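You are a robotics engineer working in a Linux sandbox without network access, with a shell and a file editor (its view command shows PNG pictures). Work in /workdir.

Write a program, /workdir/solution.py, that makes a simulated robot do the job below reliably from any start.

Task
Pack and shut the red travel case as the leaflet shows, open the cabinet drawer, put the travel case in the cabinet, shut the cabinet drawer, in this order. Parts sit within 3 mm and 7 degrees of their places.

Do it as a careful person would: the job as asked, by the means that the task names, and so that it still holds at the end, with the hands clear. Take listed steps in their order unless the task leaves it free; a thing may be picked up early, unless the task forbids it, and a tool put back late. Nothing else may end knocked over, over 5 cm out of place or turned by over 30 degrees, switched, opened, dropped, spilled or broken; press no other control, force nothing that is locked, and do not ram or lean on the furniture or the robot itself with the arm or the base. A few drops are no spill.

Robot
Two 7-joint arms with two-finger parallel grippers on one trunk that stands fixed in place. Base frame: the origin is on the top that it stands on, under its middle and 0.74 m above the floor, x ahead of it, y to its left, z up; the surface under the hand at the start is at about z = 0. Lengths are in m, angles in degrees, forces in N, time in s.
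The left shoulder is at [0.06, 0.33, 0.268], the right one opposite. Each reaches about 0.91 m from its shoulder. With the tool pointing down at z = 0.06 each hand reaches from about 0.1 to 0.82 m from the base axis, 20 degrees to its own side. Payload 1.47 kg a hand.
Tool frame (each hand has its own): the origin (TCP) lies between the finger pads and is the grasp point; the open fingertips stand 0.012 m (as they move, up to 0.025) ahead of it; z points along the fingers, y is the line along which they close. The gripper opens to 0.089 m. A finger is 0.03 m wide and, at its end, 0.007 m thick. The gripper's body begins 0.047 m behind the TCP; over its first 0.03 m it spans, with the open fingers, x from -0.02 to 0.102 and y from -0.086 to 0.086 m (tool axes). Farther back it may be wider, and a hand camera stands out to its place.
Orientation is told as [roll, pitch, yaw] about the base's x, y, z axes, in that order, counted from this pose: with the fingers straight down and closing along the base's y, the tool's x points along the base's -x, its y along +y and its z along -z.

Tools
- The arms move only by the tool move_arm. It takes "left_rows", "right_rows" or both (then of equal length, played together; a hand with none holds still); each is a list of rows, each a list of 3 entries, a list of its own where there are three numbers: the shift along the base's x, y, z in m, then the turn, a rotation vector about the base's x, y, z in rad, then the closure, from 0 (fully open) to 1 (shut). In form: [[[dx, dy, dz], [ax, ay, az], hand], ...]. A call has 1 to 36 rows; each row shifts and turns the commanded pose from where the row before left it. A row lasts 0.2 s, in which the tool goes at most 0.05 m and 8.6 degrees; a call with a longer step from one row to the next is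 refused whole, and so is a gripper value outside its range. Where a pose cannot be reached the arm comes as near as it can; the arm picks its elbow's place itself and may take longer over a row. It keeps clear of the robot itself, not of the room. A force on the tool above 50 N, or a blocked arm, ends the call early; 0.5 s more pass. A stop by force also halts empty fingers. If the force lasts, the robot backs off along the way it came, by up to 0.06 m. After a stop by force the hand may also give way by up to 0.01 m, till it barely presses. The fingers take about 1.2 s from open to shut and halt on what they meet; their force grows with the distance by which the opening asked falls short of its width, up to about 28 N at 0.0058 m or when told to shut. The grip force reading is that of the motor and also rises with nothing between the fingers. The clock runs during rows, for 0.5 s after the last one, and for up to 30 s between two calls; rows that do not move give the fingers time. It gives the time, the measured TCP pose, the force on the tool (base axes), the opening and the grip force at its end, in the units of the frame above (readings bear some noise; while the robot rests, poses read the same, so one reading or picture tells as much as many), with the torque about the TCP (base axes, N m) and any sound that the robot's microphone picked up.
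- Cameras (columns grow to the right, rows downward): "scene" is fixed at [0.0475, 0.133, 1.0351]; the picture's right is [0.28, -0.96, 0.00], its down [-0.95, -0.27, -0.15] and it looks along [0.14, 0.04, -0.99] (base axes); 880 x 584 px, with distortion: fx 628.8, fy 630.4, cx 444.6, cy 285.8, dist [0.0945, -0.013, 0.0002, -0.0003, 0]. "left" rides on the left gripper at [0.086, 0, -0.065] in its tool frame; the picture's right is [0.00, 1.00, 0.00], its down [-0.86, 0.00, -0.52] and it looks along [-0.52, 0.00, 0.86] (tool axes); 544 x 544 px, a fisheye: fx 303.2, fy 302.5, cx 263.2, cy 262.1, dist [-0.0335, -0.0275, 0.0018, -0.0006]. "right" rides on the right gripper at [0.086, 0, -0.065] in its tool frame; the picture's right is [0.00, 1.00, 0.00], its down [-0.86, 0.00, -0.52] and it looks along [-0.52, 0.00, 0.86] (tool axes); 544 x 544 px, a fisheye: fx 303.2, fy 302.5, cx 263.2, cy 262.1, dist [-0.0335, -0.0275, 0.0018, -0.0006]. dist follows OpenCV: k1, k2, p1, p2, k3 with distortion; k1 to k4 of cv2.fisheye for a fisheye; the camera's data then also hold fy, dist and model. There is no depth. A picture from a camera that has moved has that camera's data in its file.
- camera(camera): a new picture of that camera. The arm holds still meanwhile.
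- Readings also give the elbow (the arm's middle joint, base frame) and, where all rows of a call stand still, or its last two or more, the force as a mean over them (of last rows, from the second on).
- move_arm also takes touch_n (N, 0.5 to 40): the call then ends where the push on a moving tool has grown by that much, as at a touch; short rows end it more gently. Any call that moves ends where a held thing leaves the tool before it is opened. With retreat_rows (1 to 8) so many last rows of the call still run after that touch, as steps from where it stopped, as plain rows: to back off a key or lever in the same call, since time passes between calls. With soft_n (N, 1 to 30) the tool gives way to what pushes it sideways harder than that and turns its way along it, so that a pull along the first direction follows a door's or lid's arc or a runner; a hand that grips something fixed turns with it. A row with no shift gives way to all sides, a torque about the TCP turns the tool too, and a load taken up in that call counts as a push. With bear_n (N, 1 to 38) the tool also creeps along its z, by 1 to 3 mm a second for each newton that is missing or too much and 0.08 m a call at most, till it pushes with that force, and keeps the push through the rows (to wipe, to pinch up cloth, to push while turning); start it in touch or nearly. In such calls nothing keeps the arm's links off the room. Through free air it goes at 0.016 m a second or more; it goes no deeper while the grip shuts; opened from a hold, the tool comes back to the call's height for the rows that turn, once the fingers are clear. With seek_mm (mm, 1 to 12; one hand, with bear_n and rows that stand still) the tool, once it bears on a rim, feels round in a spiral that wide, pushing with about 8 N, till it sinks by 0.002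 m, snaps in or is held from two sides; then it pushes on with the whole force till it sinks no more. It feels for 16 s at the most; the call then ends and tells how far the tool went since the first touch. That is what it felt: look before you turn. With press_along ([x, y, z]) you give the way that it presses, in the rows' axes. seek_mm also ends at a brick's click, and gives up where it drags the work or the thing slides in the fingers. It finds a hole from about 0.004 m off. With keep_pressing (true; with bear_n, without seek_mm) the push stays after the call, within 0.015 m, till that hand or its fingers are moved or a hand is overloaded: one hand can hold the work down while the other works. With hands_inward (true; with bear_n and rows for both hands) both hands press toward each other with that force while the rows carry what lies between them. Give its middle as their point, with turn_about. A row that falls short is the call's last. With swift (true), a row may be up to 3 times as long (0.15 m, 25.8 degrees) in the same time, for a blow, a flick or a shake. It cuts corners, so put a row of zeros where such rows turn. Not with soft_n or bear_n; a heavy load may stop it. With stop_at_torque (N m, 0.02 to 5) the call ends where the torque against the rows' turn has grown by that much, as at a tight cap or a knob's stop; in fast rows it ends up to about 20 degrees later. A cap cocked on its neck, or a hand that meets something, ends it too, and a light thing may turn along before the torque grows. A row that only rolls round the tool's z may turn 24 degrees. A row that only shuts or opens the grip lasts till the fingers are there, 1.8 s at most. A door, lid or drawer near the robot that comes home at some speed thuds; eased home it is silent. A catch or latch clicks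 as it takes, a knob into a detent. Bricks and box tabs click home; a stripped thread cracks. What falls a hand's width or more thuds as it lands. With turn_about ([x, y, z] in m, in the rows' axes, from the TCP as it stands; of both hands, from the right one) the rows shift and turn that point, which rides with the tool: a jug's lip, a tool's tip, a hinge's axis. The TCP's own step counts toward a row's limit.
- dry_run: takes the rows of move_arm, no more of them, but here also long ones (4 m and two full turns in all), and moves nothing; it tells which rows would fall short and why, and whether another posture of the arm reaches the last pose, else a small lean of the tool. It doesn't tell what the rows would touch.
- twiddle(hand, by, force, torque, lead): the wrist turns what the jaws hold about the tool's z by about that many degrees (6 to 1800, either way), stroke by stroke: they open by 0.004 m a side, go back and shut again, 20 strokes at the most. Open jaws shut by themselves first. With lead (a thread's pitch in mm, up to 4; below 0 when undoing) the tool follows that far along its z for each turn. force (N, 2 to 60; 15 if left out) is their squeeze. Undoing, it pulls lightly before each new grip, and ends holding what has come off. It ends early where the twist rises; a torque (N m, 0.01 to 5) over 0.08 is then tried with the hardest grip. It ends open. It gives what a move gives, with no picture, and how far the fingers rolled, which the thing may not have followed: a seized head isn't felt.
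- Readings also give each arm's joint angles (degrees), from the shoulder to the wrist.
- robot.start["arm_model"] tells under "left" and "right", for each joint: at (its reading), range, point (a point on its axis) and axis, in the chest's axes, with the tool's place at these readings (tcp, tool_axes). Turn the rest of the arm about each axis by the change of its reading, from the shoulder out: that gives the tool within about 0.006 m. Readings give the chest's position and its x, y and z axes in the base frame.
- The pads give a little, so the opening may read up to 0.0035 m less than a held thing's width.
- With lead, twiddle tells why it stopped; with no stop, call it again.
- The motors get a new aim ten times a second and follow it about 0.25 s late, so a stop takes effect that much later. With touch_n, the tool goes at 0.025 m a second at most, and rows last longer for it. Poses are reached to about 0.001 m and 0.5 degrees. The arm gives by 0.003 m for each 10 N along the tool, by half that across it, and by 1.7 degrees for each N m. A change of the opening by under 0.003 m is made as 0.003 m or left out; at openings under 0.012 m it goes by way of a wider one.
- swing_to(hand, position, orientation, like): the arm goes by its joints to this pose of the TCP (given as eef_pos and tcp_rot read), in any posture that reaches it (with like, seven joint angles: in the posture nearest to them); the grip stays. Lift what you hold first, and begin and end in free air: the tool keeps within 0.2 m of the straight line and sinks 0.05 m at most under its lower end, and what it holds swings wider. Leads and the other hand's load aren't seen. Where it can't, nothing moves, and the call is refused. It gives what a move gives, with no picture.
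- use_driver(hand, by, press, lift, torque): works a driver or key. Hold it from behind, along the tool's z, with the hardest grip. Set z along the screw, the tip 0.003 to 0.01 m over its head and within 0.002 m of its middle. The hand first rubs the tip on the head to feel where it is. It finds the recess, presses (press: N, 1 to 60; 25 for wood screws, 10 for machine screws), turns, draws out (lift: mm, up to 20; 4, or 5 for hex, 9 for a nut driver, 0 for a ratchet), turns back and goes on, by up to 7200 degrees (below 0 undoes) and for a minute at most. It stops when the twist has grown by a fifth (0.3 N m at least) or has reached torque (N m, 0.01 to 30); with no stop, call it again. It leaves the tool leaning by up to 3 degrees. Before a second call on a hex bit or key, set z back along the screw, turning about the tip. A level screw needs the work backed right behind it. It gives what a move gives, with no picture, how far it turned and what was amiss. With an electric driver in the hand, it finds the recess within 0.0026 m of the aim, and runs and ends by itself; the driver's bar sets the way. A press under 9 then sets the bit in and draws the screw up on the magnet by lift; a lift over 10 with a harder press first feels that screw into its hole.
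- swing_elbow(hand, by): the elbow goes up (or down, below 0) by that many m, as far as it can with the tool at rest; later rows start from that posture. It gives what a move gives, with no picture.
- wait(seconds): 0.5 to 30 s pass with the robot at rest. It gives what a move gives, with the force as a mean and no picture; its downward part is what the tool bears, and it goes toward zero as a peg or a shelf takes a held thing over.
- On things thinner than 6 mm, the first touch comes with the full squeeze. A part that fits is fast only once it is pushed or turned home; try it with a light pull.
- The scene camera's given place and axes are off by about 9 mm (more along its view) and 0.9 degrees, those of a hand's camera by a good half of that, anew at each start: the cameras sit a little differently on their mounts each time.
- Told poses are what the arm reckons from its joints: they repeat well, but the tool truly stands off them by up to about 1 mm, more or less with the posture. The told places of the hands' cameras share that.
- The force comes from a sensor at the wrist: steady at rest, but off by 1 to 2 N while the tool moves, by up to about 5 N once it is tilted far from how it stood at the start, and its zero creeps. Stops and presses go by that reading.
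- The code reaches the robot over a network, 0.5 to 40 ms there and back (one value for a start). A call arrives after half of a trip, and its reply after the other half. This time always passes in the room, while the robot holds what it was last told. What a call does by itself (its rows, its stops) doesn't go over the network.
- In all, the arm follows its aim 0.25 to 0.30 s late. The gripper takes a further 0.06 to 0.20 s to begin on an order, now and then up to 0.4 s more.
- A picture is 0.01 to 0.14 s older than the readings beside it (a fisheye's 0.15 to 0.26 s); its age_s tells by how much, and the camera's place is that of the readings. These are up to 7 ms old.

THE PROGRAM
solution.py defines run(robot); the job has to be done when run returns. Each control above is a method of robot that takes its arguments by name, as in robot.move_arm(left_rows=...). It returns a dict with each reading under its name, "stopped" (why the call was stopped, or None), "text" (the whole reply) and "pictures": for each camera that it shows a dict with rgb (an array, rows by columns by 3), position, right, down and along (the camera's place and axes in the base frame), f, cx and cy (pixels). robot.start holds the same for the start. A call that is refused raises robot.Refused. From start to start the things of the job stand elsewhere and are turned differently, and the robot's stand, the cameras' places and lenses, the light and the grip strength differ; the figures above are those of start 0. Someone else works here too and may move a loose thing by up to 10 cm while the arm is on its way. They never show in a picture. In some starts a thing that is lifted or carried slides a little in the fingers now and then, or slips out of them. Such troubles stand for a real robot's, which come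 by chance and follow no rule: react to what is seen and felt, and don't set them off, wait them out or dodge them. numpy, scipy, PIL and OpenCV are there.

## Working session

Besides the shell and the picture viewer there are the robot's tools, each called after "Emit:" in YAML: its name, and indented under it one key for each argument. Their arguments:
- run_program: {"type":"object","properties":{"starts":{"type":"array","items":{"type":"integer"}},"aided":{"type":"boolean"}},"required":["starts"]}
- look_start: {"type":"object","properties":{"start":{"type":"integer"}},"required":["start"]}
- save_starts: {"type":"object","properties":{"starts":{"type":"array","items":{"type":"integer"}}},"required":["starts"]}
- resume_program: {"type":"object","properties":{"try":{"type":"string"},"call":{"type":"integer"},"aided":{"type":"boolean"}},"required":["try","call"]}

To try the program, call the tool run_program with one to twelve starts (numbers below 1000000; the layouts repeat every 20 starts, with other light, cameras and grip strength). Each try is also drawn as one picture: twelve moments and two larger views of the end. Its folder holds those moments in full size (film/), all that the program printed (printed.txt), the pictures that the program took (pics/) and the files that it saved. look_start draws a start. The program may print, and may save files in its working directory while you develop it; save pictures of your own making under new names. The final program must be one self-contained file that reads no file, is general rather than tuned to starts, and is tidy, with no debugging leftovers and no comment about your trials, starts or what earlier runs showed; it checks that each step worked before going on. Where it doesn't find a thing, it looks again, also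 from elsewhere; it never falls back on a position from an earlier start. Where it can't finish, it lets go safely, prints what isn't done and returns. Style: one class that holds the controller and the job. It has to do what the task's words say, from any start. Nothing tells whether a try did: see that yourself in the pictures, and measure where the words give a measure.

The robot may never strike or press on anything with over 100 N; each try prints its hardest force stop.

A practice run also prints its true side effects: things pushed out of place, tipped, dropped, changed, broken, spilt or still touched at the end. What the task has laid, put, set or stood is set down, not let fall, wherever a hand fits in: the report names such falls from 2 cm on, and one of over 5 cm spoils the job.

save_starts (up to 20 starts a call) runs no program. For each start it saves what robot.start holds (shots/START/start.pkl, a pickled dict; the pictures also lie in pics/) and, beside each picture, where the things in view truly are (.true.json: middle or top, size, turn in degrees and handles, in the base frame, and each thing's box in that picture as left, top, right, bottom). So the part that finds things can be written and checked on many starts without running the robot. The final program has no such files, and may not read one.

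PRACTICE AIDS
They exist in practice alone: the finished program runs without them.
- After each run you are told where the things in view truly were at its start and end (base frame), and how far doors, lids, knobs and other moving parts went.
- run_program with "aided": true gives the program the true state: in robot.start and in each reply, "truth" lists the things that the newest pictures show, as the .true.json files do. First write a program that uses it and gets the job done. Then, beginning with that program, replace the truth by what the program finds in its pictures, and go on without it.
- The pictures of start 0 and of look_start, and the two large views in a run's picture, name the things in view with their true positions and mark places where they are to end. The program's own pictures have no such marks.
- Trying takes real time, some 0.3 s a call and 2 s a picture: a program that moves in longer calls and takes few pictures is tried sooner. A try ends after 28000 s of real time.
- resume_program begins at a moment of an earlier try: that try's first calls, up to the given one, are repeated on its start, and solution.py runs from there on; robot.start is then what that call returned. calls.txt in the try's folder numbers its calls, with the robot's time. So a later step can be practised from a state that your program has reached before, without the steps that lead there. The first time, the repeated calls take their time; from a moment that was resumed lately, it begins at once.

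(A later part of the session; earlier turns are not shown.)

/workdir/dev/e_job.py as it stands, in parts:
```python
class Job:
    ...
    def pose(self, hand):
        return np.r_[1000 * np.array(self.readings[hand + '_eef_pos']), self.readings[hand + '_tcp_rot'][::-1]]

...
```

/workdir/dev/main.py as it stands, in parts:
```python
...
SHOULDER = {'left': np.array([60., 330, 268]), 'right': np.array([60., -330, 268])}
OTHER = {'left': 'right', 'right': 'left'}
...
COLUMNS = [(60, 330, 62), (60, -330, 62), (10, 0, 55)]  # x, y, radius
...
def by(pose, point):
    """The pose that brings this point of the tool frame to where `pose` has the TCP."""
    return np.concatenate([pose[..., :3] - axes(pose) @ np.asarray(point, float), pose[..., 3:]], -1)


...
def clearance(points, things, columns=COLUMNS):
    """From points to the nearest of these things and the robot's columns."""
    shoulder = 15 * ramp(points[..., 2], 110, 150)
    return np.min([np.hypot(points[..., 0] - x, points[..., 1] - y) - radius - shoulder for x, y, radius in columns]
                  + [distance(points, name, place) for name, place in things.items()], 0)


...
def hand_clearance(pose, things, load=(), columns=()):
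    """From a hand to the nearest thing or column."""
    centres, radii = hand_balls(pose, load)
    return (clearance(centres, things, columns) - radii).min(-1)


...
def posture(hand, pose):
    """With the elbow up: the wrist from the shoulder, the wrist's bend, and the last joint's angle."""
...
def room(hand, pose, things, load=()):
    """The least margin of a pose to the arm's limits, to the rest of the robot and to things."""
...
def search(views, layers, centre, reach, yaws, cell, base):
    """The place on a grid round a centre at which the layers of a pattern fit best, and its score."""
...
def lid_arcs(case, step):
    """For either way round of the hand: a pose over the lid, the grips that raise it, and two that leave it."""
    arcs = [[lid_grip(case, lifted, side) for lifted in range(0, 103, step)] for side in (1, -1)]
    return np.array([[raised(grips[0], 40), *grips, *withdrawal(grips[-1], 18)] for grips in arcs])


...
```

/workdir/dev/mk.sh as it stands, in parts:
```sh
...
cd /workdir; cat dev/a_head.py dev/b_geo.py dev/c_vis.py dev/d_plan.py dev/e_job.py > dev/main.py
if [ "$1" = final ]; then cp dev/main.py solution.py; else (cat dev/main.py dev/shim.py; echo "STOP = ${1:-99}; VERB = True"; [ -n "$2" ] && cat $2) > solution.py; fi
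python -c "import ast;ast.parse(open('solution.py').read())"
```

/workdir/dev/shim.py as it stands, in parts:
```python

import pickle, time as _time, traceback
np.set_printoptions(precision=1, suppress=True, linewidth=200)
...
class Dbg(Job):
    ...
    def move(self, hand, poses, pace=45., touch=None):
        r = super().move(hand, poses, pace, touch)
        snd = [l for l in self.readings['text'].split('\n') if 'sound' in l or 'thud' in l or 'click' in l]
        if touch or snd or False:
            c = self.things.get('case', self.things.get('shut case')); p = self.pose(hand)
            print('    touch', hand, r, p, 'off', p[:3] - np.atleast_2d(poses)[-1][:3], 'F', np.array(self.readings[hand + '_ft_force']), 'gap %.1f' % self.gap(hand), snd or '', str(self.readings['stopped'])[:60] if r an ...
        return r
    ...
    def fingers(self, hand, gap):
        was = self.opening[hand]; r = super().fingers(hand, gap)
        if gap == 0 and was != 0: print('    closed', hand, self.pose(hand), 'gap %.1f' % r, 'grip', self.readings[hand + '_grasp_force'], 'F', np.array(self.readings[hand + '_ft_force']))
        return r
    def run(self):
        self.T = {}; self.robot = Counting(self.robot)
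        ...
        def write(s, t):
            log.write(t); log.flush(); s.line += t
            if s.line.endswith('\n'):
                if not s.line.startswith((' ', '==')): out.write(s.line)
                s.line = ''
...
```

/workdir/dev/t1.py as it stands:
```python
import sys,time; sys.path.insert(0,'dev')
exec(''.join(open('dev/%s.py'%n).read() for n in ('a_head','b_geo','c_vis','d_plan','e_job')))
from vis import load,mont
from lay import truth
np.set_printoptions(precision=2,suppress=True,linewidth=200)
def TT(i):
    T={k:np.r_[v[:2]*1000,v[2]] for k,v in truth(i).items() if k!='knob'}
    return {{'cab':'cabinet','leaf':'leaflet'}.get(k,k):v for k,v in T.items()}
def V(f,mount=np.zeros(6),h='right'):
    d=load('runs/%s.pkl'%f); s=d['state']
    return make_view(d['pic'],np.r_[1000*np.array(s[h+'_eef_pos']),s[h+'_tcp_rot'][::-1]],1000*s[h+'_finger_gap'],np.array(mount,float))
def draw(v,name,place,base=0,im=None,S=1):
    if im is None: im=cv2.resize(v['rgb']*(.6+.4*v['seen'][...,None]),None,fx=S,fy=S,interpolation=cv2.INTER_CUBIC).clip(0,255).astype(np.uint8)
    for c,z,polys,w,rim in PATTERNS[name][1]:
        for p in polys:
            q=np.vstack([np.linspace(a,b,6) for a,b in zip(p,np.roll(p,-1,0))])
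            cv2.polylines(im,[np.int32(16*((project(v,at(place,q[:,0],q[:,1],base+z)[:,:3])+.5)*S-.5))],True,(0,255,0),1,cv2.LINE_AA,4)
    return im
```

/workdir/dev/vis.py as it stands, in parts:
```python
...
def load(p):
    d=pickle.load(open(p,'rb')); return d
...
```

```bash
cd /workdir; python dev/t17.py 74; for s in 68 63 65; do echo "#### $s"; sed -n '/== 12/,/== 13/p' runs/074_start$s/log.txt | grep -v "match\|fit " | cut -c1-330 | head -40; done
```

```text
074_start60 |  0.4/ 0.8  0.8/ 0.5  |  0.8/ 1.6 -0.8/-1.2  |  1.2/ 1.3  0.8/ 0.1  |  1.6/ 1.6 -0.8/-1.1  |  0.8/ 0.5  0.0/-0.8  |  0.8/ 0.8  0.4/-0.4 
074_start61 | -0.8/-0.3  0.0/ 0.4  |  0.8/ 0.9 -0.4/-0.0  | -0.8/-0.8  0.4/ 0.8  |  0.4/ 1.0  0.0/-0.0  |  1.2/ 1.2 -0.4/-0.3  |  0.0/-0.0  0.0/ 0.1 
074_start62 |  0.0/ 0.4  0.8/ 1.2  | -0.4/ 0.3 -0.8/-0.8  | -0.8/-0.8  0.8/ 0.8  |  1.6/ 1.7  0.0/-0.7  |  1.2/ 1.9 -0.4/-1.0  |  1.2/ 1.4  0.4/ 0.2 
074_start63 |  0.8/ 1.0  0.4/ 0.3  |  0.8/ 1.6 -0.4/-0.7  |  0.8/ 1.1  0.4/ 0.3  |  1.2/ 0.8  0.4/-0.3  |  1.2/ 1.1 -0.4/-0.6  |  0.4/ 0.5  0.0/-0.7 
074_start64 | -0.4/-0.8  0.8/ 0.7  |  0.4/-0.1 -0.4/-0.7  | -1.9/-1.8  0.8/ 1.0  |  0.8/ 0.3  0.4/-0.3  |  0.8/ 0.5  0.4/-0.3  |  0.8/ 0.7  0.8/ 0.1 
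074_start65 |  0.4/ 1.4  0.8/ 0.4  | -0.8/ 0.3  0.0/-0.5  | -0.4/-0.3  1.2/ 0.2  |  0.8/ 1.3  0.0/-0.8  |  0.4/ 0.7 -0.4/-1.3  | -0.4/-0.0  0.8/-0.1 
074_start66 |  0.8/ 0.7  0.8/ 0.4  |  0.4/ 0.7 -0.4/-0.9  |  1.2/ 0.4  0.8/ 0.6  |  0.4/ 0.1  0.0/-1.2  |  1.2/ 1.3 -0.4/-0.8  |  0.8/ 0.6  0.0/-0.3 
074_start67 |  0.4/ 0.6  0.8/ 0.7  |  0.0/ 0.9 -0.4/-0.7  |  0.1/ 0.4  0.7/ 0.5  |  1.2/ 1.6  0.0/-0.2  |  1.6/ 0.7  0.0/-0.9  |  1.2/ 1.6  0.4/-0.5 
074_start68 |  0.0/-0.1  0.8/ 0.8  |  1.2/ 1.3  0.0/-0.7  |  0.4/ 0.2  0.8/ 1.0  |  1.6/ 1.3  0.4/-0.2  |  0.8/ 0.7  0.0/-0.6  |  1.2/ 1.4  0.4/-0.1 
074_start69 | -0.4/-0.5  0.4/ 0.0  | -0.8/-1.1 -0.8/-0.8  |  0.4/ 0.0  0.8/ 0.6  | -0.4/-0.5  0.4/-0.0  |  0.0/ 0.0  0.0/-1.3  | -0.4/-0.1  0.0/-0.4 
074_start70 |  0.4/ 0.6  1.2/ 0.7  | -0.4/ 0.1 -0.4/-1.2  | -2.0/-1.8  0.8/ 0.5  | -0.8/-0.4  0.0/-1.1  |  1.2/ 0.7  0.0/-0.9  |  0.4/ 0.3  0.0/-0.5 
074_start71 | -0.8/-0.2  0.4/ 0.2  |  0.4/ 1.2 -0.8/-0.7  | -0.4/-0.1  0.8/ 0.6  |  0.0/-0.0 -0.4/-1.0  |  0.8/ 1.0  0.4/-0.3  |  1.2/ 1.8  0.4/ 0.3 
cuticle pusher       true [ 0.3  0.5 -1.1] [0.6 0.3 1.1] true-seen [ 0.2 -0.1 -0.1] [0.4 0.3 0.4]
ear pick             true [ 0.6 -0.8 -0.3] [0.7 0.3 0.6] true-seen [ 0.4 -0.3 -0.2] [0.5 0.3 0.7]
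nail file            true [-0.2  0.6  1.1] [0.9 0.3 1.3] true-seen [-0.  -0.2  0. ] [0.3 0.4 0.6]
fingernail clipper   true [ 0.7 -0.6 -0.1] [0.8 0.4 0.4] true-seen [ 0.  -0.6 -0.1] [0.4 0.3 0.4]
toenail clipper      true [ 0.9 -0.8  0.3] [0.5 0.3 0.4] true-seen [-0.1 -0.7  0.1] [0.4 0.3 0.4]
tweezers             true [ 0.8 -0.2  0.1] [0.6 0.3 0.5] true-seen [ 0.2 -0.5  0.2] [0.2 0.3 0.4]
#### 68
== 12 shut the case call 777 t=1090 real 688
  pic 87 right [293.    0.1 141.5 -58.2  18.   -0.2] j [ 36  -7  11 142  27  43 -94] t=1093
  sight_case  case
  make_room_for_lid  left
  pic 88 left [224.9  82.3  81.7 141.9  17.8   0.2] j [ 36 -29  34 175  27  15   5] t=1120
    touch left False [263.5 -34.   38.5 141.7 -38.1   0.2] off [0.1 0.6 0.9] F [-0.4 -0.1 -0.5] gap 12.8  
    closed left [263.5 -33.9  38.4 141.7 -38.1   0.2] gap 2.3 grip 22.1 F [-0.4 -0.2 -0.5]
    touch left False [207.6  10.3  48.4 142.1  63.7   0.3] off [0.3 0.9 0.8] F [-0.5 -0.4  1.9] gap 2.3  
shut the case: the left arm stopped: out of reach
== 12 shut the case call 799 t=1141 real 722
    DRY left hand would fall short: row 1, 2, 3, 4, 5, 6, 7, 8, 9, 10, 11, 12, 13, 14, 15, 16, 17, 18, 19, 20, 21, 22, 23, 24, 25, 26, 27, 28, 29, 30, 31, 32, 33, 34, 35, 36 (row 1: the arm would meet the robot's body; short by 0.045 m and 0.0 degrees; another posture of the arm reaches the last pose)
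    dry run fails left [194.3  20.1 113.9 142.1  63.8   0.2] [ 245.  680.  210. -118.    0.    0.]
    DRY left hand would fall short: row 1, 2, 3, 4, 5, 6, 7, 8, 9, 10, 11, 12, 13, 14, 15, 16, 17, 18, 19, 20, 21, 22, 23, 24, 25, 26, 27, 28, 29, 30, 31, 32, 33, 34, 35, 36 (row 1: the arm would meet the robot's body; short by 0.045 m and 0.0 degrees; another posture of the arm reaches the last pose)
    dry run fails left [194.3  20.1 113.9 142.1  63.8   0.2] [ 245.  680.  210. -118.    0.    0.]
    DRY left hand would fall short: row 1, 2, 3, 4, 5, 6, 7, 8, 9, 10, 11, 12, 13, 14, 15, 16, 17, 18, 19, 20, 21, 22, 23, 24, 25, 26, 27, 28, 29, 30, 31, 32, 33, 34, 35, 36 (row 1: the arm would meet the robot's body; short by 0.045 m and 0.0 degrees; another posture of the arm reaches the last pose)
    dry run fails left [194.3  20.1 113.9 142.1  63.8   0.2] [ 245.  680.  210. -118.    0.    0.]
    DRY left hand would fall short: row 1, 2, 3, 4, 5, 6, 7, 8, 9, 10, 11, 12, 13, 14, 15, 16, 17, 18, 19, 20, 21, 22, 23, 24, 25, 26, 27, 28, 29, 30, 31, 32, 33, 34, 35, 36 (row 1: the arm would meet the robot's body; short by 0.045 m and 0.0 degrees; another posture of the arm reaches the last pose)
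    dry run fails left [194.3  20.1 113.9 142.1  63.8   0.2] [ 245.  680.  210. -118.    0.    0.]
    DRY left hand would fall short: row 1, 2, 3, 4, 5, 6, 7, 8, 9, 10, 11, 12, 13, 14, 15, 16, 17, 18, 19, 20, 21, 22, 23, 24, 25, 26, 27, 28, 29, 30, 31, 32, 33, 34, 35, 36 (row 1: the arm would meet the robot's body; short by 0.045 m and 0.0 degrees; another posture of the arm reaches the last pose)
    dry run fails left [194.3  20.1 113.9 142.1  63.8   0.2] [ 245.  680.  210. -118.    0.    0.]
    DRY left hand would fall short: row 9, 10, 11, 12 (row 9: the arm would meet the robot's body; short by 0.09 m and 0.0 degrees; another posture of the arm reaches the last pose)
    dry run fails left [194.3  20.1  68.9 142.1  63.8   0.2] [ 245.  680.  210. -118.    0.    0.]
    DRY left hand would fall short: row 8, 9, 18, 19 (row 8: the arm would meet the robot's body; short by 0.04 m and 0.0 degrees; another posture of the arm reaches the last pose)
    dry run fails left [194.3  20.1  68.9 142.1  63.8   0.2] [ 245.  680.  210. -118.    0.    0.]
    DRY left hand would fall short: row 10, 11, 12, 13, 14 (row 10: the arm would meet the robot's body; short by 0.132 m and 0.0 degrees; another posture of the arm reaches the last pose)
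    dry run fails left [194.3  20.1  68.9 142.1  63.8   0.2] [ 245.  680.  210. -118.    0.    0.]
shut the case: the left arm finds no way there
== 12 shut the case call 808 t=1142 real 730
    DRY left hand would fall short: row 1, 2, 3, 4, 5, 6, 7, 8, 9, 10, 11, 12, 13, 14, 15, 16, 17, 18, 19, 20, 21, 22, 23, 24, 25, 26, 27, 28, 29, 30, 31, 32, 33, 34, 35, 36 (row 1: the arm would meet the robot's body; short by 0.045 m and 0.0 degrees; another posture of the arm reaches the last pose)
    dry run fails left [194.3  20.1 113.9 142.1  63.8   0.2] [ 245.  680.  210. -118.    0.    0.]
    DRY left hand would fall short: row 1, 2, 3, 4, 5, 6, 7, 8, 9, 10, 11, 12, 13, 14, 15, 16, 17, 18, 19, 20, 21, 22, 23, 24, 25, 26, 27, 28, 29, 30, 31, 32, 33, 34, 35, 36 (row 1: the arm would meet the robot's body; short by 0.045 m and 0.0 degrees; another posture of the arm reaches the last pose)
    dry run fails left [194.3  20.1 113.9 142.1  63.8   0.2] [ 245.  680.  210. -118.    0.    0.]
    DRY left hand would fall short: row 1, 2, 3, 4, 5, 6, 7, 8, 9, 10, 11, 12, 13, 14, 15, 16, 17, 18, 19, 20, 21, 22, 23, 24, 25, 26, 27, 28, 29, 30, 31, 32, 33, 34, 35, 36 (row 1: the arm would meet the robot's body; short by 0.045 m and 0.0 degrees; another posture of the arm reaches the last pose)
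    dry run fails left [194.3  20.1 113.9 142.1  63.8   0.2] [ 245.  680.  210. -118.    0.    0.]
    DRY left hand would fall short: row 1, 2, 3, 4, 5, 6, 7, 8, 9, 10, 11, 12, 13, 14, 15, 16, 17, 18, 19, 20, 21, 22, 23, 24, 25, 26, 27, 28, 29, 30, 31, 32, 33, 34, 35, 36 (row 1: the arm would meet the robot's body; short by 0.045 m and 0.0 degrees; another posture of the arm reaches the last pose)
    dry run fails left [194.3  20.1 113.9 142.1  63.8   0.2] [ 245.  680.  210. -118.    0.    0.]
    DRY left hand would fall short: row 1, 2, 3, 4, 5, 6, 7, 8, 9, 10, 11, 12, 13, 14, 15, 16, 17, 18, 19, 20, 21, 22, 23, 24, 25, 26, 27, 28, 29, 30, 31, 32, 33, 34, 35, 36 (row 1: the arm would meet the robot's body; short by 0.045 m and 0.0 degrees; another posture of the arm reaches the last pose)
    dry run fails left [194.3  20.1 113.9 142.1  63.8   0.2] [ 245.  680.  210. -118.    0.    0.]
    DRY left hand would fall short: row 9, 10, 11, 12 (row 9: the arm would meet the robot's body; short by 0.09 m and 0.0 degrees; another posture of the arm reaches the last pose)
    dry run fails left [194.3  20.1  68.9 142.1  63.8   0.2] [ 245.  680.  210. -118.    0.    0.]
#### 63
== 12 shut the case call 703 t=994 real 647
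  pic 80 right [302.1  -5.6 141.8 -69.4  18.    0. ] j [ 46  -9   0 145  26  38 -83] t=997
  sight_case  case
    DRY right hand would fall short: row 28, 29 (row 28: the arm would meet the other arm; short by 0.009 m and 0.0 degrees; no clear posture reaches the last pose from here; it does with the tool turned by [11.0, 10.0, 0.0] degrees about the base axes)
    dry run fails right [302.1  -5.2 141.6 -69.5  18.    0. ] [209.2  30.2 102.8 -49.6 -48.    0. ]
    DRY right hand would fall short: row 28, 29 (row 28: the arm would meet the other arm; short by 0.009 m and 0.0 degrees; no clear posture reaches the last pose from here; it does with the tool turned by [11.0, 10.0, 0.0] degrees about the base axes)
    dry run fails right [302.1  -5.2 156.6 -69.5  18.    0. ] [209.2  30.2 102.8 -49.6 -48.    0. ]
    DRY right hand would fall short: row 29, 30 (row 29: the arm would meet the other arm; short by 0.009 m and 0.0 degrees; no clear posture reaches the last pose from here; it does with the tool turned by [11.0, 10.0, 0.0] degrees about the base axes)
    dry run fails right [302.1  -5.2 176.6 -69.5  18.    0. ] [209.2  30.2 102.8 -49.6 -48.    0. ]
    DRY right hand would fall short: row 27, 28 (row 27: the arm would meet the other arm; short by 0.009 m and 0.0 degrees; no clear posture reaches the last pose from here; it does with the tool turned by [11.0, 10.0, 0.0] degrees about the base axes)
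    dry run fails right [302.1  -5.2  75.4 -69.5  18.    0. ] [209.2  30.2 102.8 -49.6 -48.    0. ]
    DRY right hand would fall short: row 31, 32 (row 31: the arm would meet the other arm; short by 0.009 m and 0.0 degrees; no clear posture reaches the last pose from here; it does with the tool turned by [11.0, 10.0, 0.0] degrees about the base axes)
    dry run fails right [302.1  -5.2 186.6 -69.5  18.    0. ] [209.2  30.2 102.8 -49.6 -48.    0. ]
    DRY right hand would fall short: row 29, 30 (row 29: the arm would meet the other arm; short by 0.009 m and 0.0 degrees; no clear posture reaches the last pose from here; it does with the tool turned by [11.0, 10.0, 0.0] degrees about the base axes)
    dry run fails right [302.1  -5.2 141.6 -69.5  18.    0. ] [209.2  30.2 102.8 -49.6 -48.    0. ]
    DRY right hand would fall short: row 29, 30 (row 29: the arm would meet the other arm; short by 0.009 m and 0.0 degrees; no clear posture reaches the last pose from here; it does with the tool turned by [11.0, 10.0, 0.0] degrees about the base axes)
    dry run fails right [302.1  -5.2 141.6 -69.5  18.    0. ] [209.2  30.2 102.8 -49.6 -48.    0. ]
    DRY right hand would fall short: row 30, 31 (row 30: the arm would meet the other arm; short by 0.009 m and 0.0 degrees; no clear posture reaches the last pose from here; it does with the tool turned by [11.0, 10.0, 0.0] degrees about the base axes)
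    dry run fails right [302.1  -5.2 141.6 -69.5  18.    0. ] [209.2  30.2 102.8 -49.6 -48.    0. ]
  pic 81 right [312.2 -17.7  81.1 -69.4  18.    0. ] j [ 46   0   0 147  34  29 -93] t=1008
    touch right False [ 261.5   16.1   33.8 -139.7    0.    -0.2] off [ 0.3 -0.  -0.2] F [-0.4  0.8 -0.3] gap 26.0  
    closed right [ 261.4   16.2   34.1 -139.7    0.    -0.2] gap 6.8 grip 27.9 F [-0.6  0.5  0.9]
    touch right True [ 293.6   30.1   34.  -164.7    0.     0. ] off [ 0.3 -0.1  2. ] F [0.4 0.8 0.4] gap 6.8  stopped in row 6 (right hand): the force on the tool changed
    MOVED caset [51  4  0] -26; pushk [ 26 -19   0] -25; pickb [ 33 -16   0] -26; filep [ 40 -13   0] -25; clipf [49 -7  0] -26; twees [56 -4  0] -26; clipt [62  0  0] -25
  pic 82 right [ 270.5   23.6   81.3 -164.9   17.9   -0.1] j [ 56   0   4 149 -34  22  77] t=1027
  make_room_for_lid  right
  pic 83 right [ 270.5   23.6   81.3 -164.9   17.9   -0.1] j [ 56   0   4 149 -34  22  77] t=1030
    DRY right hand would fall short: row 34 (row 34: the arm would meet the robot's body; short by 0.003 m and 3.0 degrees; another posture of the arm reaches the last pose)
    dry run fails right [ 271.2   23.5  126.6 -164.7   18.     0. ] [252.7  64.8 102.8 -74.8 -48.    0. ]
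    DRY right hand would fall short: row 34 (row 34: the arm would meet the robot's body; short by 0.003 m and 3.0 degrees; another posture of the arm reaches the last pose)
    dry run fails right [ 271.2   23.5  126.6 -164.7   18.     0. ] [252.7  64.8 102.8 -74.8 -48.    0. ]
    DRY right hand would fall short: row 35 (row 35: the arm would meet the robot's body; short by 0.015 m and 4.0 degrees; another posture of the arm reaches the last pose)
    dry run fails right [ 271.2   23.5  126.6 -164.7   18.     0. ] [252.7  64.8 102.8 -74.8 -48.    0. ]
    DRY right hand would fall short: row 35 (row 35: the arm would meet the other arm; short by 0.008 m and 2.0 degrees; another posture of the arm reaches the last pose)
    dry run fails right [ 271.2   23.5  126.6 -164.7   18.     0. ] [252.7  64.8 102.8 -74.8 -48.    0. ]
    DRY right hand would fall short: row 36 (row 36: the arm would meet the other arm; short by 0.041 m and 0.0 degrees; another posture of the arm reaches the last pose)
    dry run fails right [ 271.2   23.5  126.6 -164.7   18.     0. ] [252.7  64.8 102.8 -74.8 -48.    0. ]
    DRY right hand would fall short: row 34 (row 34: the arm would meet the robot's body; short by 0.003 m and 3.0 degrees; another posture of the arm reaches the last pose)
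    dry run fails right [ 271.2   23.5   81.6 -164.7   18.     0. ] [252.7  64.8 102.8 -74.8 -48.    0. ]
    touch right False [276.8 -24.7  34.7 -75.1  54.2  -0.2] off [-0.1 -0.6 -0.7] F [ 0.   0.5 -0.2] gap 12.8  
#### 65
== 12 shut the case call 497 t=712 real 454
  pic 62 right [366.5  26.9 141.  129.7  18.   -0.2] j [ 49  10   7 120 -22  57 120] t=715
  sight_case  case
  make_room_for_lid  right
  pic 63 right [376.   14.9  81.4 129.7  18.   -0.2] j [ 48  15   6 123 -26  48 123] t=725
    touch right False [ 392.9 -113.7   36.2  -50.3   54.     0. ] off [-0.  -0.2  0.8] F [-0.4  0.   0.1] gap 12.7  
    closed right [ 392.9 -113.7   36.2  -50.3   54.     0. ] gap 2.4 grip 18.8 F [-0.5  0.2  0.2]
    touch right False [343.5 -54.8  57.3 -50.7 -46.5   0.1] off [ 1.1 -1.7  1.6] F [-1.1 -0.3 -0.5] gap 2.4  
shut the case: the right arm stopped: out of reach
== 12 shut the case call 517 t=750 real 490
    swing right [175 -70 -71 117 -78 141 -19] [ 68   0   0 123 -40  84 -47] 
    MOVED caset [ -5 -10   0] 1; pushk [ -9 -10   0] -4; pickb [ -6 -10   0] -6; filep [-5 -8  0] -2; clipf [ -4 -10   0] 1; twees [ -5 -10   0] 1; clipt [ -5 -10   0] 1
  pic 64 right [426.2 -79.  141.5 -70.9  18.2   0.1] j [ 52   0 -25 133  25  46 -99] t=760
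  sight_case  case
  make_room_for_lid  right
  pic 65 right [ 430.3 -100.7   81.2  -70.7   18.2    0.1] j [  49    8  -24  135   34   40 -110] t=769
    touch right False [ 389.3 -123.1   35.3  -48.9   53.9   -0.3] off [-0.7  0.6 -0.1] F [-0.7  0.2  0.7] gap 12.7  
    closed right [ 389.5 -123.3   35.5  -49.    53.9   -0.3] gap 2.4 grip 19.0 F [-0.2  0.1  0.4]
    touch right False [337.9 -63.8  55.5 -49.  -47.8  -0.1] off [-0.3  0.6 -0.2] F [-0.1  0.1 -0.6] gap 2.4  
    touch right False [ 381.9  -64.4   60.7 -138.8   -0.1   -0.1] off [-0.2 -1.  -1.3] F [-0.4 -0.1  0.1] gap 80.4  
    touch right False [ 368.2  -48.8   48.6 -138.8   -0.1   -0.1] off [-0.3 -1.  -0.3] F [-0.1  0.5 -0.2] gap 57.6 ['heard: click'] 
    MOVED caset [ 4 -2  0] 2; pushk [-56  65   9] 10; pickb [-34  42   9] 16; filep [-13  17   9] 8; clipf [ 3 -1  0] 2; twees [ 3 -1  0] 2; clipt [ 3 -2  0] 2
  pic 66 right [ 354.1  -72.5  141.1 -139.    18.    -0.3] j [ 58 -18 -18 157 -13  23   9] t=814
  sight_case  shut case
    closed right [ 354.1  -72.5  141.1 -139.    18.    -0.3] gap 0.0 grip 18.3 F [-0.2 -0.3 -0.4]
    touch right False [ 390.6  -17.2   54.7 -136.9   -0.1    0. ] off [ 0.5 -0.5 -1.2] F [ 0.  -0.1 -0.1] gap 0.0  
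    touch right True [ 390.2  -17.1   51.4 -136.9   -0.1    0. ] off [ 0.1 -0.4  4.5] F [-0.8 -0.4  1. ] gap 0.0  stopped in row 5 (right hand): the force on the tool changed
  press_lid  True
== 13 clear the drawer's way call 561 t=826 real 538
```

```bash
cd /workdir && grep -h "REFUSED\|swing" runs/074_start68/log.txt | tail -5 | cut -c1-260; for s in 63 60; do echo "### $s"; sed -n '/== 12/,/== 13/p' runs/074_start$s/log.txt | grep -v "match\|fit \|DRY\|dry run" | cut -c1-200 | tail -22; done; head -3 runs/074_start68/calls.txt; sed -n 790,799p runs/074_start68/calls.txt | cut -c1-300
```

```text
    swing left [ 18 -57  57 163  37  53  44] [ 42 -39  31 165   2  44  71] 
    swing left [ 17   5  54 136 -31  47 120] [ 65   3   5 136 -26  45 116] 
    swing right [ 13 -58 -46 130 -38  96  41] [-43 -32 -14 133  -7  78   8] 
    swing right [ 20 -21  46 159   9  21  32] [ 45 -16  17 159 -15  21  50] 
    swing left [ 13 -36 -65 131 -35  69  28] [-35 -14 -24 133  -7  59   5] 
### 63
    MOVED caset [51  4  0] -26; pushk [ 26 -19   0] -25; pickb [ 33 -16   0] -26; filep [ 40 -13   0] -25; clipf [49 -7  0] -26; twees [56 -4  0] -26; clipt [62  0  0] -25
  pic 82 right [ 270.5   23.6   81.3 -164.9   17.9   -0.1] j [ 56   0   4 149 -34  22  77] t=1027
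  make_room_for_lid  right
  pic 83 right [ 270.5   23.6   81.3 -164.9   17.9   -0.1] j [ 56   0   4 149 -34  22  77] t=1030
    touch right False [276.8 -24.7  34.7 -75.1  54.2  -0.2] off [-0.1 -0.6 -0.7] F [ 0.   0.5 -0.2] gap 12.8  
    closed right [275.9 -24.2  34.9 -75.1  54.2  -0.2] gap 2.4 grip 24.3 F [ 0.1  0.7 -0.5]
shut the case: the right arm stopped: out of reach
== 12 shut the case call 753 t=1055 real 704
    MOVED pushk [-14  46  51] 0; pickb [-9 27 33] 0; filep [-5 10 18] -1
  pic 84 right [321.   -6.9 141.4 -94.8  17.8  -0.3] j [ 50 -10  -2 148  21  29 -54] t=1060
  pic 85 right [321.2  -6.8 261.  -94.8  17.8  -0.3] j [ 47 -21  -1 137  14  51 -46] t=1064
  sight_case  None
    touch right False [ 295.7   34.    60.8 -164.6   -0.1    0.2] off [-0.5  0.5 -1.2] F [ 0.1  0.3 -0.4] gap 80.1  
    touch right False [ 290.5   54.6   48.8 -164.5   -0.2    0.2] off [-0.2  1.1 -0.1] F [ 0.   0.6 -0.6] gap 58.3 ['heard: click'] 
    MOVED caset [ 1 -3  0] 2; pushk [-11  40 -42] 3; pickb [ -7  26 -24] 2; filep [-3 13 -9] 2
  pic 86 right [ 267.3   38.2  141.8 -165.1   18.2   -0.1] j [ 38  -9  26 145 -18  32  65] t=1092
  sight_case  shut case
    closed right [ 267.3   38.2  141.8 -165.1   18.2   -0.1] gap 0.0 grip 22.4 F [ 0.1  0.2 -0.5]
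    touch right False [ 320.2   72.2   54.3 -162.9   -0.1    0.2] off [-0.3 -0.1 -1.6] F [ 0.1  0.6 -0.3] gap 0.0  
    touch right True [ 320.5   72.5   51.5 -163.    -0.1    0.2] off [-0.   0.2  4.6] F [-0.1  0.5  0.1] gap 0.0  stopped in row 5 (right hand): the force on the tool changed
  press_lid  True
== 13 clear the drawer's way call 789 t=1104 real 728
### 60
    closed right [335.5 -40.7  34.9 -44.9  54.1  -0.2] gap 2.4 grip 25.1 F [-0.3 -0.5  0.3]
shut the case: the right arm stopped: out of reach
== 12 shut the case call 738 t=977 real 663
    swing right [172 -58 -71 115 -65 117 -23] [ 70  -3   0 121 -27  77 -54] 
    MOVED caset [ 3 -2  0] 0; pickb [ 3 -2  0] -1; twees [ 3 -2  0] 0; clipt [ 3 -2  0] 0
  pic 89 right [365.   -4.8 142.7 -65.5  18.2  -0.1] j [ 59   0 -19 134  25  43 -92] t=986
  sight_case  case
  make_room_for_lid  right
  pic 90 right [376.8 -15.6  82.  -65.3  17.8   0.5] j [  57    7  -18  136   34   36 -103] t=996
    touch right False [336.9 -41.6  35.7 -45.5  54.1   0. ] off [0.2 1.  0.3] F [-0.1 -0.4  0.4] gap 12.7  
    closed right [336.9 -41.5  35.7 -45.4  54.1   0. ] gap 2.4 grip 24.4 F [0.2 0.1 0.6]
    touch right False [281.4  14.3  56.6 -45.1 -48.2   0.1] off [0.2 1.1 0.9] F [-0.1  0.  -0.9] gap 2.9  
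    touch right False [ 325.3   18.8   62.1 -135.     0.1    0. ] off [0.4 1.8 0.1] F [0.  0.1 0.1] gap 79.9  
    touch right False [ 308.    35.1   55.5 -135.     0.     0. ] off [-0.7  1.8  0.5] F [ 0.  -0.2  0.1] gap 48.7 ['heard: click'] 
    MOVED pushk [-63  63   9] 8; pickb [-39  40   9] 4; filep [-17  19   9] -1
  pic 91 right [ 297.7    6.4  142.2 -135.3   18.     0.1] j [ 75 -14 -21 152 -20  24  26] t=1042
  sight_case  shut case
    closed right [ 297.7    6.4  142.1 -135.3   18.     0.1] gap 0.0 grip 21.1 F [-0.1 -0.2 -0.1]
    touch right False [ 328.2   66.    55.7 -133.6   -0.2    0.1] off [ 0.4 -0.3 -0.2] F [-0.1 -0.3  0.1] gap 0.0  
    touch right True [ 328.    66.2   51.6 -133.6   -0.2    0.1] off [ 0.2 -0.1  4.7] F [ 0.2 -0.2  0.5] gap 0.0  stopped in row 6 (right hand): the force on the tool changed
  press_lid  True
== 13 clear the drawer's way call 784 t=1053 real 712
1 1.2 s move_arm
2 5.6 s swing_to
3 6.7 s wait
790 1120.3 s camera
791 1120.9 s dry_run
792 1123.5 s move_arm
793 1125.0 s move_arm
794 1127.3 s move_arm
795 1128.6 s move_arm
796 1137.4 s move_arm
797 1138.6 s move_arm
798 1140.4 s move_arm
799 1141.1 s move_arm
```

```bash
cd /workdir && cat > dev/t20.py <<'EOF'
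# lid arcs of past runs with the model's margins
exec(open('/workdir/dev/t1.py').read())
import glob,re
np.set_printoptions(precision=0)
for d in sorted(glob.glob('runs/06[4-9]*')+glob.glob('runs/07*')):
    try: L=open(d+'/log.txt').read()
    except: continue
    for m in re.finditer(r'make_room_for_lid  (\w+)\n(.*?)(?=\n==|sight_case)',L,re.S):
        hand,t=m[1],m[2]; c=re.search(r'fit case \(array\(\[(.*?)\]\)',t); g=re.search(r'closed \w+ \[(.*?)\]',t)
        if not(c and g): continue
        case=np.array(eval(c[1])); g=np.array(g[1].split(),float); k=int(g[4]<0)
        arc=lid_arcs(case,6)[k]; w,b,tw=posture(hand,arc); sp=np.linalg.norm(w,axis=-1)
        cols=COLUMNS + [(*SHOULDER[OTHER[hand]][:2], 77)]
        print(d[5:],hand[0],k,np.int32(case),'room %d'%room(hand,arc,{}).min(),'span',np.int32(sp[[1,-3,-1]]),'bend',np.int32([b.min(),b.max()]),'twist',np.int32(tw[[1,-3]]),'hand %d wrist %d'%(hand_clearance(arc,{},(),cols).min(),(clearance(w+SHOULDER[hand],{},cols)-52).min()),'DRY'*('DRY' in t),'FAIL'*('out of reach' in t))
EOF
python dev/t20.py
```

```text
066_start12 r 0 [ 353 -112 -137] room 19 span [361 289 296] bend [36 80] twist [-157  -29] hand 19 wrist 23  
066_start15 r 0 [ 369  -24 -139] room 37 span [374 383 391] bend [37 77] twist [-151  -31] hand 70 wrist 37  
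066_start19 r 1 [ 309 -100 -165] room 16 span [181 436 447] bend [ 30 100] twist [ 40 163] hand 74 wrist 37  
067_start17 r 0 [ 419 -211 -135] room 23 span [446 228 225] bend [31 90] twist [-160  -34] hand 102 wrist 82  
067_start21 r 0 [ 365  -12 -140] room 38 span [370 395 403] bend [37 78] twist [-151  -31] hand 75 wrist 38  
067_start24 l 1 [268  81 -45] room 33 span [363 439 444] bend [36 90] twist [ -39 -152] hand 42 wrist 33  
067_start25 r 0 [ 367  -24 -139] room 35 span [372 382 390] bend [37 77] twist [-151  -31] hand 68 wrist 35  
067_start27 r 1 [191 -37  29] room 32 span [438 302 294] bend [30 76] twist [ -27 -155] hand 50 wrist 47  
067_start29 r 1 [ 308 -182    0] room 30 span [401 301 296] bend [32 75] twist [ -27 -156] hand 182 wrist 126  
067_start35 r 0 [ 336  -14 -138] room 10 span [348 382 391] bend [36 79] twist [-152  -29] hand 47 wrist 10  
067_start56 r 1 [ 372    2 -130] room 11 span [379 409 411] bend [36 86] twist [ 36 152] hand 48 wrist 11  
073_start40 r 0 [ 349   41 -134] room 35 span [391 424 432] bend [38 79] twist [-148  -33] hand 50 wrist 35  FAIL
073_start40 r 0 [ 350   40 -134] room 32 span [394 420 428] bend [38 79] twist [-148  -33] hand 54 wrist 32  
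073_start42 r 0 [ 334    4 -138] room 17 span [351 401 410] bend [36 80] twist [-151  -30] hand 59 wrist 17  
073_start43 r 0 [ 291   49 -138] room 14 span [328 440 450] bend [34 85] twist [-150  -28] hand 14 wrist 15 DRY 
073_start46 r 0 [ 348 -138 -140] room 19 span [347 274 281] bend [37 80] twist [-158  -28] hand 19 wrist 28  
073_start48 l 1 [ 275   43 -127] room 2 span [501 197 170] bend [11 88] twist [ -12 -165] hand 7 wrist 28  
073_start50 r 1 [189 -59  15] room 24 span [433 243 230] bend [25 79] twist [ -21 -159] hand 93 wrist 72  
073_start51 r 0 [ 335 -156 -119] room 15 span [410 175 173] bend [32 89] twist [-164  -33] hand 20 wrist 24  
073_start52 r 0 [ 353 -120 -141] room 27 span [346 296 304] bend [37 79] twist [-157  -28] hand 28 wrist 27  
073_start53 r 0 [ 354  -41 -140] room 22 span [354 366 375] bend [36 77] twist [-153  -29] hand 51 wrist 22  
073_start54 r 0 [ 331  -80 -100] room 16 span [473 187 175] bend [25 95] twist [-163  -36] hand 16 wrist 42  
073_start58 r 1 [ 291  -60 -164] room 15 span [180 470 481] bend [ 26 104] twist [ 43 164] hand 33 wrist 38  
073_start59 r 1 [208  61  15] room 28 span [553 307 290] bend [24 90] twist [ -24 -154] hand 35 wrist 50  
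074_start60 r 0 [ 350   41 -135] room 36 span [391 424 432] bend [38 79] twist [-148  -33] hand 51 wrist 36  FAIL
074_start60 r 0 [ 351   39 -135] room 37 span [392 423 431] bend [38 79] twist [-148  -33] hand 53 wrist 37  
074_start61 r 0 [ 368  -14 -139] room 38 span [378 390 398] bend [37 77] twist [-151  -31] hand 73 wrist 38  
074_start62 r 0 [ 335    3 -139] room 18 span [350 401 410] bend [36 80] twist [-151  -29] hand 59 wrist 18  
074_start63 r 0 [ 330   39 -164] room 27 span [266 523 536] bend [25 98] twist [-151  -22] hand 27 wrist 46 DRY FAIL
074_start64 l 1 [250  78 -29] room 34 span [308 479 487] bend [34 98] twist [ -42 -154] hand 39 wrist 64  
074_start65 r 0 [ 415  -32 -140] room 43 span [414 391 397] bend [38 78] twist [-150  -34] hand 108 wrist 77  FAIL
074_start65 r 0 [ 410  -42 -138] room 42 span [413 376 382] bend [38 79] twist [-150  -34] hand 95 wrist 69  
074_start66 r 0 [ 356 -139 -141] room 26 span [351 279 287] bend [37 80] twist [-158  -28] hand 30 wrist 36  
074_start67 r 1 [189 -61  14] room 24 span [431 241 227] bend [25 79] twist [ -21 -159] hand 93 wrist 72  
074_start68 l 1 [ 274   44 -128] room 1 span [499 194 167] bend [10 87] twist [ -12 -165] hand 9 wrist 31  FAIL
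074_start69 r 0 [ 293 -179  -14] room 20 span [471 213 205] bend [28 93] twist [161  35] hand 129 wrist 73  
074_start70 r 0 [ 271  -39 -164] room 25 span [185 434 448] bend [25 92] twist [-156  -16] hand 32 wrist 25  
074_start71 r 1 [ 354 -153 -107] room 15 span [398 175 156] bend [21 78] twist [ 15 164] hand 31 wrist 26  
```

```bash
cd /workdir && python - <<'EOF'
s=open('dev/shim.py').read()
s=s.replace("""        r = super().move(hand, poses, pace, touch)
        snd =""","""        try: r = super().move(hand, poses, pace, touch)
        except Setback:
            print('    FAILED', hand, self.pose(hand), 'to', np.atleast_2d(poses)[-1], 'j', np.int32(self.readings[hand + '_joint angles']), re.findall(r'[^\\n]*short by[^\\n]*', self.readings['text'])[:1]); raise
        if JOINTS: print('    j', hand, self.pose(hand), np.int32(self.readings[hand + '_joint angles']))
        snd =""")
s=s.replace("import pickle, time as _time, traceback","import re, pickle, time as _time, traceback\nJOINTS = False")
s=s.replace("""'F', np.array(self.readings[hand + '_ft_force']))
        return r
    def run""","""'F', np.array(self.readings[hand + '_ft_force']), 'j', np.int32(self.readings[hand + '_joint angles']))
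        return r
    def run""")
open('dev/shim.py','w').write(s)
EOF
cat dev/rs.py dev/mk.sh; echo "JOINTS = True" > dev/extra.py; python dev/rs.py 74_65 12 13; python - <<'EOF'
import pickle
d=pickle.load(open('/workdir/shots/36/start.pkl','rb'))
for j in d['arm_model']['right']['joints'] if 'joints' in d['arm_model']['right'] else [d['arm_model']['right']]: print(j)
EOF
```

```text
# rs.py RUN STEP [STOP] [nth]: build solution.py to resume RUN at the start of STEP; prints try name and call
import sys,glob,os
a=sys.argv[1].split('_'); run=glob.glob('/workdir/runs/%03d_start%s'%(int(a[0]),a[1] if len(a)>1 else '*'))[0]
st=[eval(l) for l in open(run+'/states.txt')]; st=[s for s in st if s[1]==int(sys.argv[2])][int(sys.argv[4]) if len(sys.argv)>4 else 0]
open('/tmp/res.py','w').write('RESUME = %r\n'%(st,)+(open('/workdir/dev/extra.py').read() if os.path.exists('/workdir/dev/extra.py') else ''))
os.system('/workdir/dev/mk.sh %s /tmp/res.py'%(sys.argv[3] if len(sys.argv)>3 else 99)); print(os.path.basename(run),st[0])
#!/bin/sh
# mk.sh final | mk.sh [STOP] [extra.py]
cd /workdir; cat dev/a_head.py dev/b_geo.py dev/c_vis.py dev/d_plan.py dev/e_job.py > dev/main.py
if [ "$1" = final ]; then cp dev/main.py solution.py; else (cat dev/main.py dev/shim.py; echo "STOP = ${1:-99}; VERB = True"; [ -n "$2" ] && cat $2) > solution.py; fi
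python -c "import ast;ast.parse(open('solution.py').read())"
074_start65 497
{'at': [81.78, -26.8, -51.16, 126.8, -21.7, 72.06, -139.18], 'range': [[-175.0, 175.0], [-116.0, 118.0], [-175.0, 175.0], [-3.0, 181.0], [-175.0, 175.0], [-95.0, 178.0], [-175.0, 175.0]], 'point': [[0.06, -0.33, 0.0], [0.06, -0.33, 0.0], [0.0411, -0.4608, 0.2616], [0.0858, -0.4375, 0.2764], [0.3679, -0.2317, 0.2394], [0.3679, -0.2317, 0.2394], [0.4254, -0.1821, 0.1423]], 'axis': [[0.0, 0.0, 1.0], [-0.9897, 0.143, 0.0], [-0.0645, -0.4463, 0.8926], [-0.5212, 0.7778, 0.3513], [0.7201, 0.6217, -0.3082], [-0.6536, 0.7568, -0.0005], [0.0002, -0.0006, -1.0]], 'slides': [False, False, False, False, False, False, False], 'tcp': [0.4255, -0.1822, -0.0074], 'tool_axes': [[-1.0, 0.0, -0.0002], [0.0, 1.0, -0.0006], [0.0002, -0.0006, -1.0]]}
```

Emit:
resume_program:
  try: "074_start65"
  call: 497
  aided: true

```text
start 65: the program ran to its end; ended at 827 s after 65 calls; force stops 0; side effects: none; picture: runs/075_start65/film.png
truly, at the start (base frame, m): travel case middle [0.358, -0.07, 0.007], turned 7.0 degrees; knurled cuticle pusher middle [0.301, -0.208, 0.02], turned -91.0 degrees; brass ear pick middle [0.397, -0.21, 0.02], turned -91.0 degrees; pocket nail file middle [0.333, -0.208, 0.02], turned -91.0 degrees; fingernail clipper middle [0.269, -0.207, 0.021], turned -91.0 degrees; slant tweezers middle [0.429, -0.21, 0.021], turned -91.0 degrees; toenail clipper middle [0.365, -0.209, 0.022], turned -91.0 degrees; cabinet drawer middle [0.425, 0.261, 0.034], slid to 0.0 (shut 0.0, open 0.135); one drawer cabinet middle [0.454, 0.26, 0.046], turned -93.0 degrees; tool rest middle [0.349, -0.209, 0.009], turned -91.0 degrees; manicure leaflet middle [0.656, -0.149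, 0.133], turned -100.0 degrees; toenail clipper elastic middle [0.338, -0.088, 0.008], slid to -0.0 (shut 0.0, open 0.004); slant tweezers elastic middle [0.336, -0.072, 0.007], slid to -0.0 (shut 0.0, open 0.004); knurled cuticle pusher elastic middle [0.326, 0.001, 0.009], slid to -0.0 (shut 0.0, open 0.004); fingernail clipper elastic middle [0.334, -0.056, 0.007], slid to -0.0 (shut 0.0, open 0.004); travel case lid middle [0.35, -0.013, 0.004], turned to 180.0 degrees (shut 0.0, open 180.0)
truly, at the end (base frame, m): travel case middle [0.394, -0.02, 0.007], turned -136.0 degrees; knurled cuticle pusher middle [0.397, 0.004, 0.018], turned -135.0 degrees; brass ear pick middle [0.41, -0.005, 0.018], turned -133.0 degrees; pocket nail file middle [0.422, -0.017, 0.018], turned -134.0 degrees; fingernail clipper middle [0.421, -0.017, 0.008], turned -136.0 degrees; slant tweezers middle [0.411, -0.005, 0.007], turned -136.0 degrees; toenail clipper middle [0.398, 0.007, 0.009], turned -136.0 degrees; cabinet drawer middle [0.425, 0.261, 0.034], slid to 0.0 (shut 0.0, open 0.135); travel case lid middle [0.394, -0.02, 0.023], turned to -0.0 degrees (shut 0.0, open 180.0); brass ear pick elastic middle [0.41, -0.004, 0.018], slid to 0.0003 (shut 0.0, open 0.004); knurled cuticle pusher elastic middle [0.399, 0.007, 0.018], slid to 0.0003 (shut 0.0, open 0.004); pocket nail file elastic middle [0.421, -0.016, 0.018], slid to 0.0003 (shut 0.0, open 0.004); toenail clipper elastic middle [0.399, 0.007, 0.008], slid to 0.0004 (shut 0.0, open 0.004); slant tweezers elastic middle [0.411, -0.005, 0.008], slid to 0.0004 (shut 0.0, open 0.004); fingernail clipper elastic middle [0.422, -0.017, 0.008], slid to 0.0003 (shut 0.0, open 0.004); tool rest middle [0.35, -0.189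, 0.009], turned -110.0 degrees
truly, parts that move: cabinet drawer slides from 0 (shut) to 135 (open) mm: 0 at the start, 0 to 0 on the way, 0 at the end; toenail clipper elastic slides from 0 (shut) to 4 (open) mm: -0 at the start, -0 to 0.4 on the way, 0.4 at the end; slant tweezers elastic slides from 0 (shut) to 4 (open) mm: -0 at the start, -0 to 0.5 on the way, 0.4 at the end; knurled cuticle pusher elastic slides from 0 (shut) to 4 (open) mm: -0 at the start, -0 to 0.3 on the way, 0.3 at the end; fingernail clipper elastic slides from 0 (shut) to 4 (open) mm: -0 at the start, -0 to 0.4 on the way, 0.3 at the end; travel case lid turns from 0 (shut) to 180 (open) degrees: 180 at the start, -0 to 181 on the way, -0 at the end; brass ear pick elastic slides from 0 (shut) to 4 (open) mm: -0 at the start, -0 to 0.3 on the way, 0.3 at the end; pocket nail file elastic slides from 0 (shut) to 4 (open) mm: -0 at the start, -0 to 0.3 on the way, 0.3 at the end
shut the case: the right arm stopped: out of reach
Done.
```

```bash
cd /workdir && grep -v "match\|fit " runs/075_start65/log.txt | cut -c1-260 | head -40; python - <<'EOF'
exec(open('/workdir/dev/t1.py').read())
arc=lid_arcs(np.array([415.,-32,-140]),17)[0]
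w,b,t=posture('right',arc)
print(np.c_[arc,w,b,t].round())
EOF
```

```text
== 12 shut the case call 497 t=712 real 0
    j right [366.2  25.7 141.1 129.7  18.   -0.2] [ 49   9   7 120 -22  57 120]
  pic 1 right [366.2  26.  141.1 129.7  18.   -0.2] j [ 49   9   7 120 -22  57 120] t=714
  sight_case  case
  make_room_for_lid  right
    j right [376.6  14.7  81.7 129.7  18.   -0.2] [ 48  15   6 123 -25  48 123]
  pic 2 right [376.4  14.6  81.9 129.7  18.   -0.2] j [ 48  15   6 123 -26  48 122] t=724
    j right [ 394.3 -112.9   75.2  -50.4   54.2   -0.4] [ 116  -80 -101  125  -31   64  -90]
    j right [ 393.8 -113.6   75.5  -49.8   53.8    0.4] [ 116  -79 -101  126  -31   64  -90]
    j right [ 393.7 -113.6   75.4  -49.8   53.8    0.4] [ 116  -79 -101  126  -31   64  -90]
    j right [ 392.9 -113.4   35.6  -49.8   53.9    0.4] [ 117  -81 -106  125  -34   61  -92]
    touch right False [ 392.9 -113.4   35.6  -49.8   53.9    0.4] off [-0.   0.1  0.2] F [-0.4  0.1  0.2] gap 12.7  
    j right [ 392.8 -113.3   35.7  -49.8   53.8    0.4] [ 117  -81 -106  125  -34   61  -92]
    closed right [ 392.8 -113.3   35.7  -49.8   53.8    0.4] gap 2.4 grip 17.8 F [-0.6  0.1  0.2] j [ 117  -81 -106  125  -34   61  -92]
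    j right [343.4 -54.6  56.8 -50.4 -46.7   0.4] [175 -83 -90 125 -94 131 -12]
    touch right False [343.4 -54.6  56.8 -50.4 -46.7   0.4] off [ 1.  -1.6  1.1] F [-0.7  0.1  0.2] gap 2.4  
    j right [343.4 -54.6  56.8 -49.9 -46.4  -0.3] [175 -83 -90 125 -94 131 -12]
    FAILED right [343.5 -54.5  57.6 -50.  -46.4  -0.3] to [333.9 -42.8 102.8 -50.1 -48.    0. ] j [175 -85 -89 125 -95 133 -13] ['right hand out of reach, approached as far as the arm can: row 1 (row 1: joint 1 at its end (1 is at the shoulder); short by 0.008
shut the case: the right arm stopped: out of reach
    FAILED right [343.2 -54.6  58.4 -49.9 -46.5  -0.3] to [322.7 -29.4 123.6 -50.  -46.4  -0.3] j [175 -83 -90 125 -94 131 -12] ['right hand out of reach, approached as far as the arm can: row 1 (row 1: joint 1 at its end (1 is at the shoulder); short by 0.01 
== 12 shut the case call 517 t=751 real 29
    j right [342.8 -55.  232.9 -50.5 -46.3   0. ] [175 -70 -71 117 -78 141 -19]
    swing right [175 -70 -71 117 -78 141 -19] [ 68   0  -1 123 -40  84 -48] 
    j right [427.1 -79.8 142.2 -69.6  17.7  -0.2] [  53    1  -25  132   24   47 -100]
    MOVED caset [ -3 -11   0] 4; pushk [-4 -7  0] 2; pickb [-3 -7  0] 1; filep [-3 -7  0] 2; clipf [-3 -9  0] 4; twees [ -4 -10   0] 4; clipt [ -5 -11   0] 4
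  pic 3 right [427.  -79.9 142.2 -69.6  17.7  -0.1] j [  53    1  -25  132   24   47 -100] t=760
  sight_case  case
  make_room_for_lid  right
    j right [ 433.9 -101.    81.7  -69.6   17.8   -0.1] [  50    8  -25  134   33   41 -111]
  pic 4 right [ 433.8 -100.8   82.2  -69.6   17.7   -0.1] j [  50    8  -25  134   33   40 -111] t=769
    j right [ 396.4 -124.2   77.   -46.4   53.9   -0.3] [  29   26  -22  120   49   83 -156]
    j right [ 396.  -124.2   74.4  -46.    54.3    0.2] [  29   26  -21  120   49   83 -156]
    j right [ 395.9 -124.3   34.8  -46.    54.3    0.2] [  27   32  -20  119   51   80 -160]
    touch right False [ 395.9 -124.3   34.8  -46.    54.3    0.2] off [-0.1 -0.5 -0.6] F [-0.6  0.1  0.6] gap 12.7  
    j right [ 395.8 -124.3   34.8  -46.    54.3    0.2] [  27   32  -20  119   51   80 -160]
    closed right [ 395.8 -124.3   34.8  -46.    54.3    0.2] gap 2.4 grip 19.1 F [-1.   0.2  0.8] j [  27   32  -20  119   51   80 -160]
    j right [341.  -66.3  55.5 -46.2 -48.2   0.1] [ 75  17 -10 133 -48  60 -32]
    touch right False [341.  -66.3  55.5 -46.2 -48.2   0.1] off [-0.5  0.6 -0.2] F [-0.6 -0.8  1. ] gap 2.4  
    j right [340.9 -66.4  55.6 -46.5 -47.8   0.4] [ 75  17 -10 134 -48  60 -31]
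    j right [331.5 -57.3 102.  -45.8 -47.8  -0.5] [ 76  11  -8 132 -45  67 -36]
[[ 393. -113.   75.  -50.   54.    0.  405.   67.    4.   78. -147.]
 [ 393. -113.   35.  -50.   54.    0.  407.   70.  -34.   75. -150.]
 [ 388. -106.   48.  -50.   37.    0.  356.  114.   13.   60. -140.]
 [ 380.  -97.   58.  -50.   20.    0.  300.  157.   36.   46. -123.]
 [ 371.  -86.   64.  -50.    3.    0.  255.  192.   43.   39.  -97.]
 [ 361.  -74.   66.  -50.  -14.    0.  226.  235.   44.   42.  -68.]
 [ 351.  -63.   63.  -50.  -31.    0.  195.  295.   33.   54.  -47.]
 [ 342.  -52.   56.  -50.  -48.    0.  158.  358.   -1.   70.  -34.]
 [ 334.  -42.   68.  -50.  -48.    0.  149.  368.   11.   72.  -35.]
 [ 334.  -42.  103.  -50.  -48.    0.  146.  368.   44.   75.  -38.]]
```

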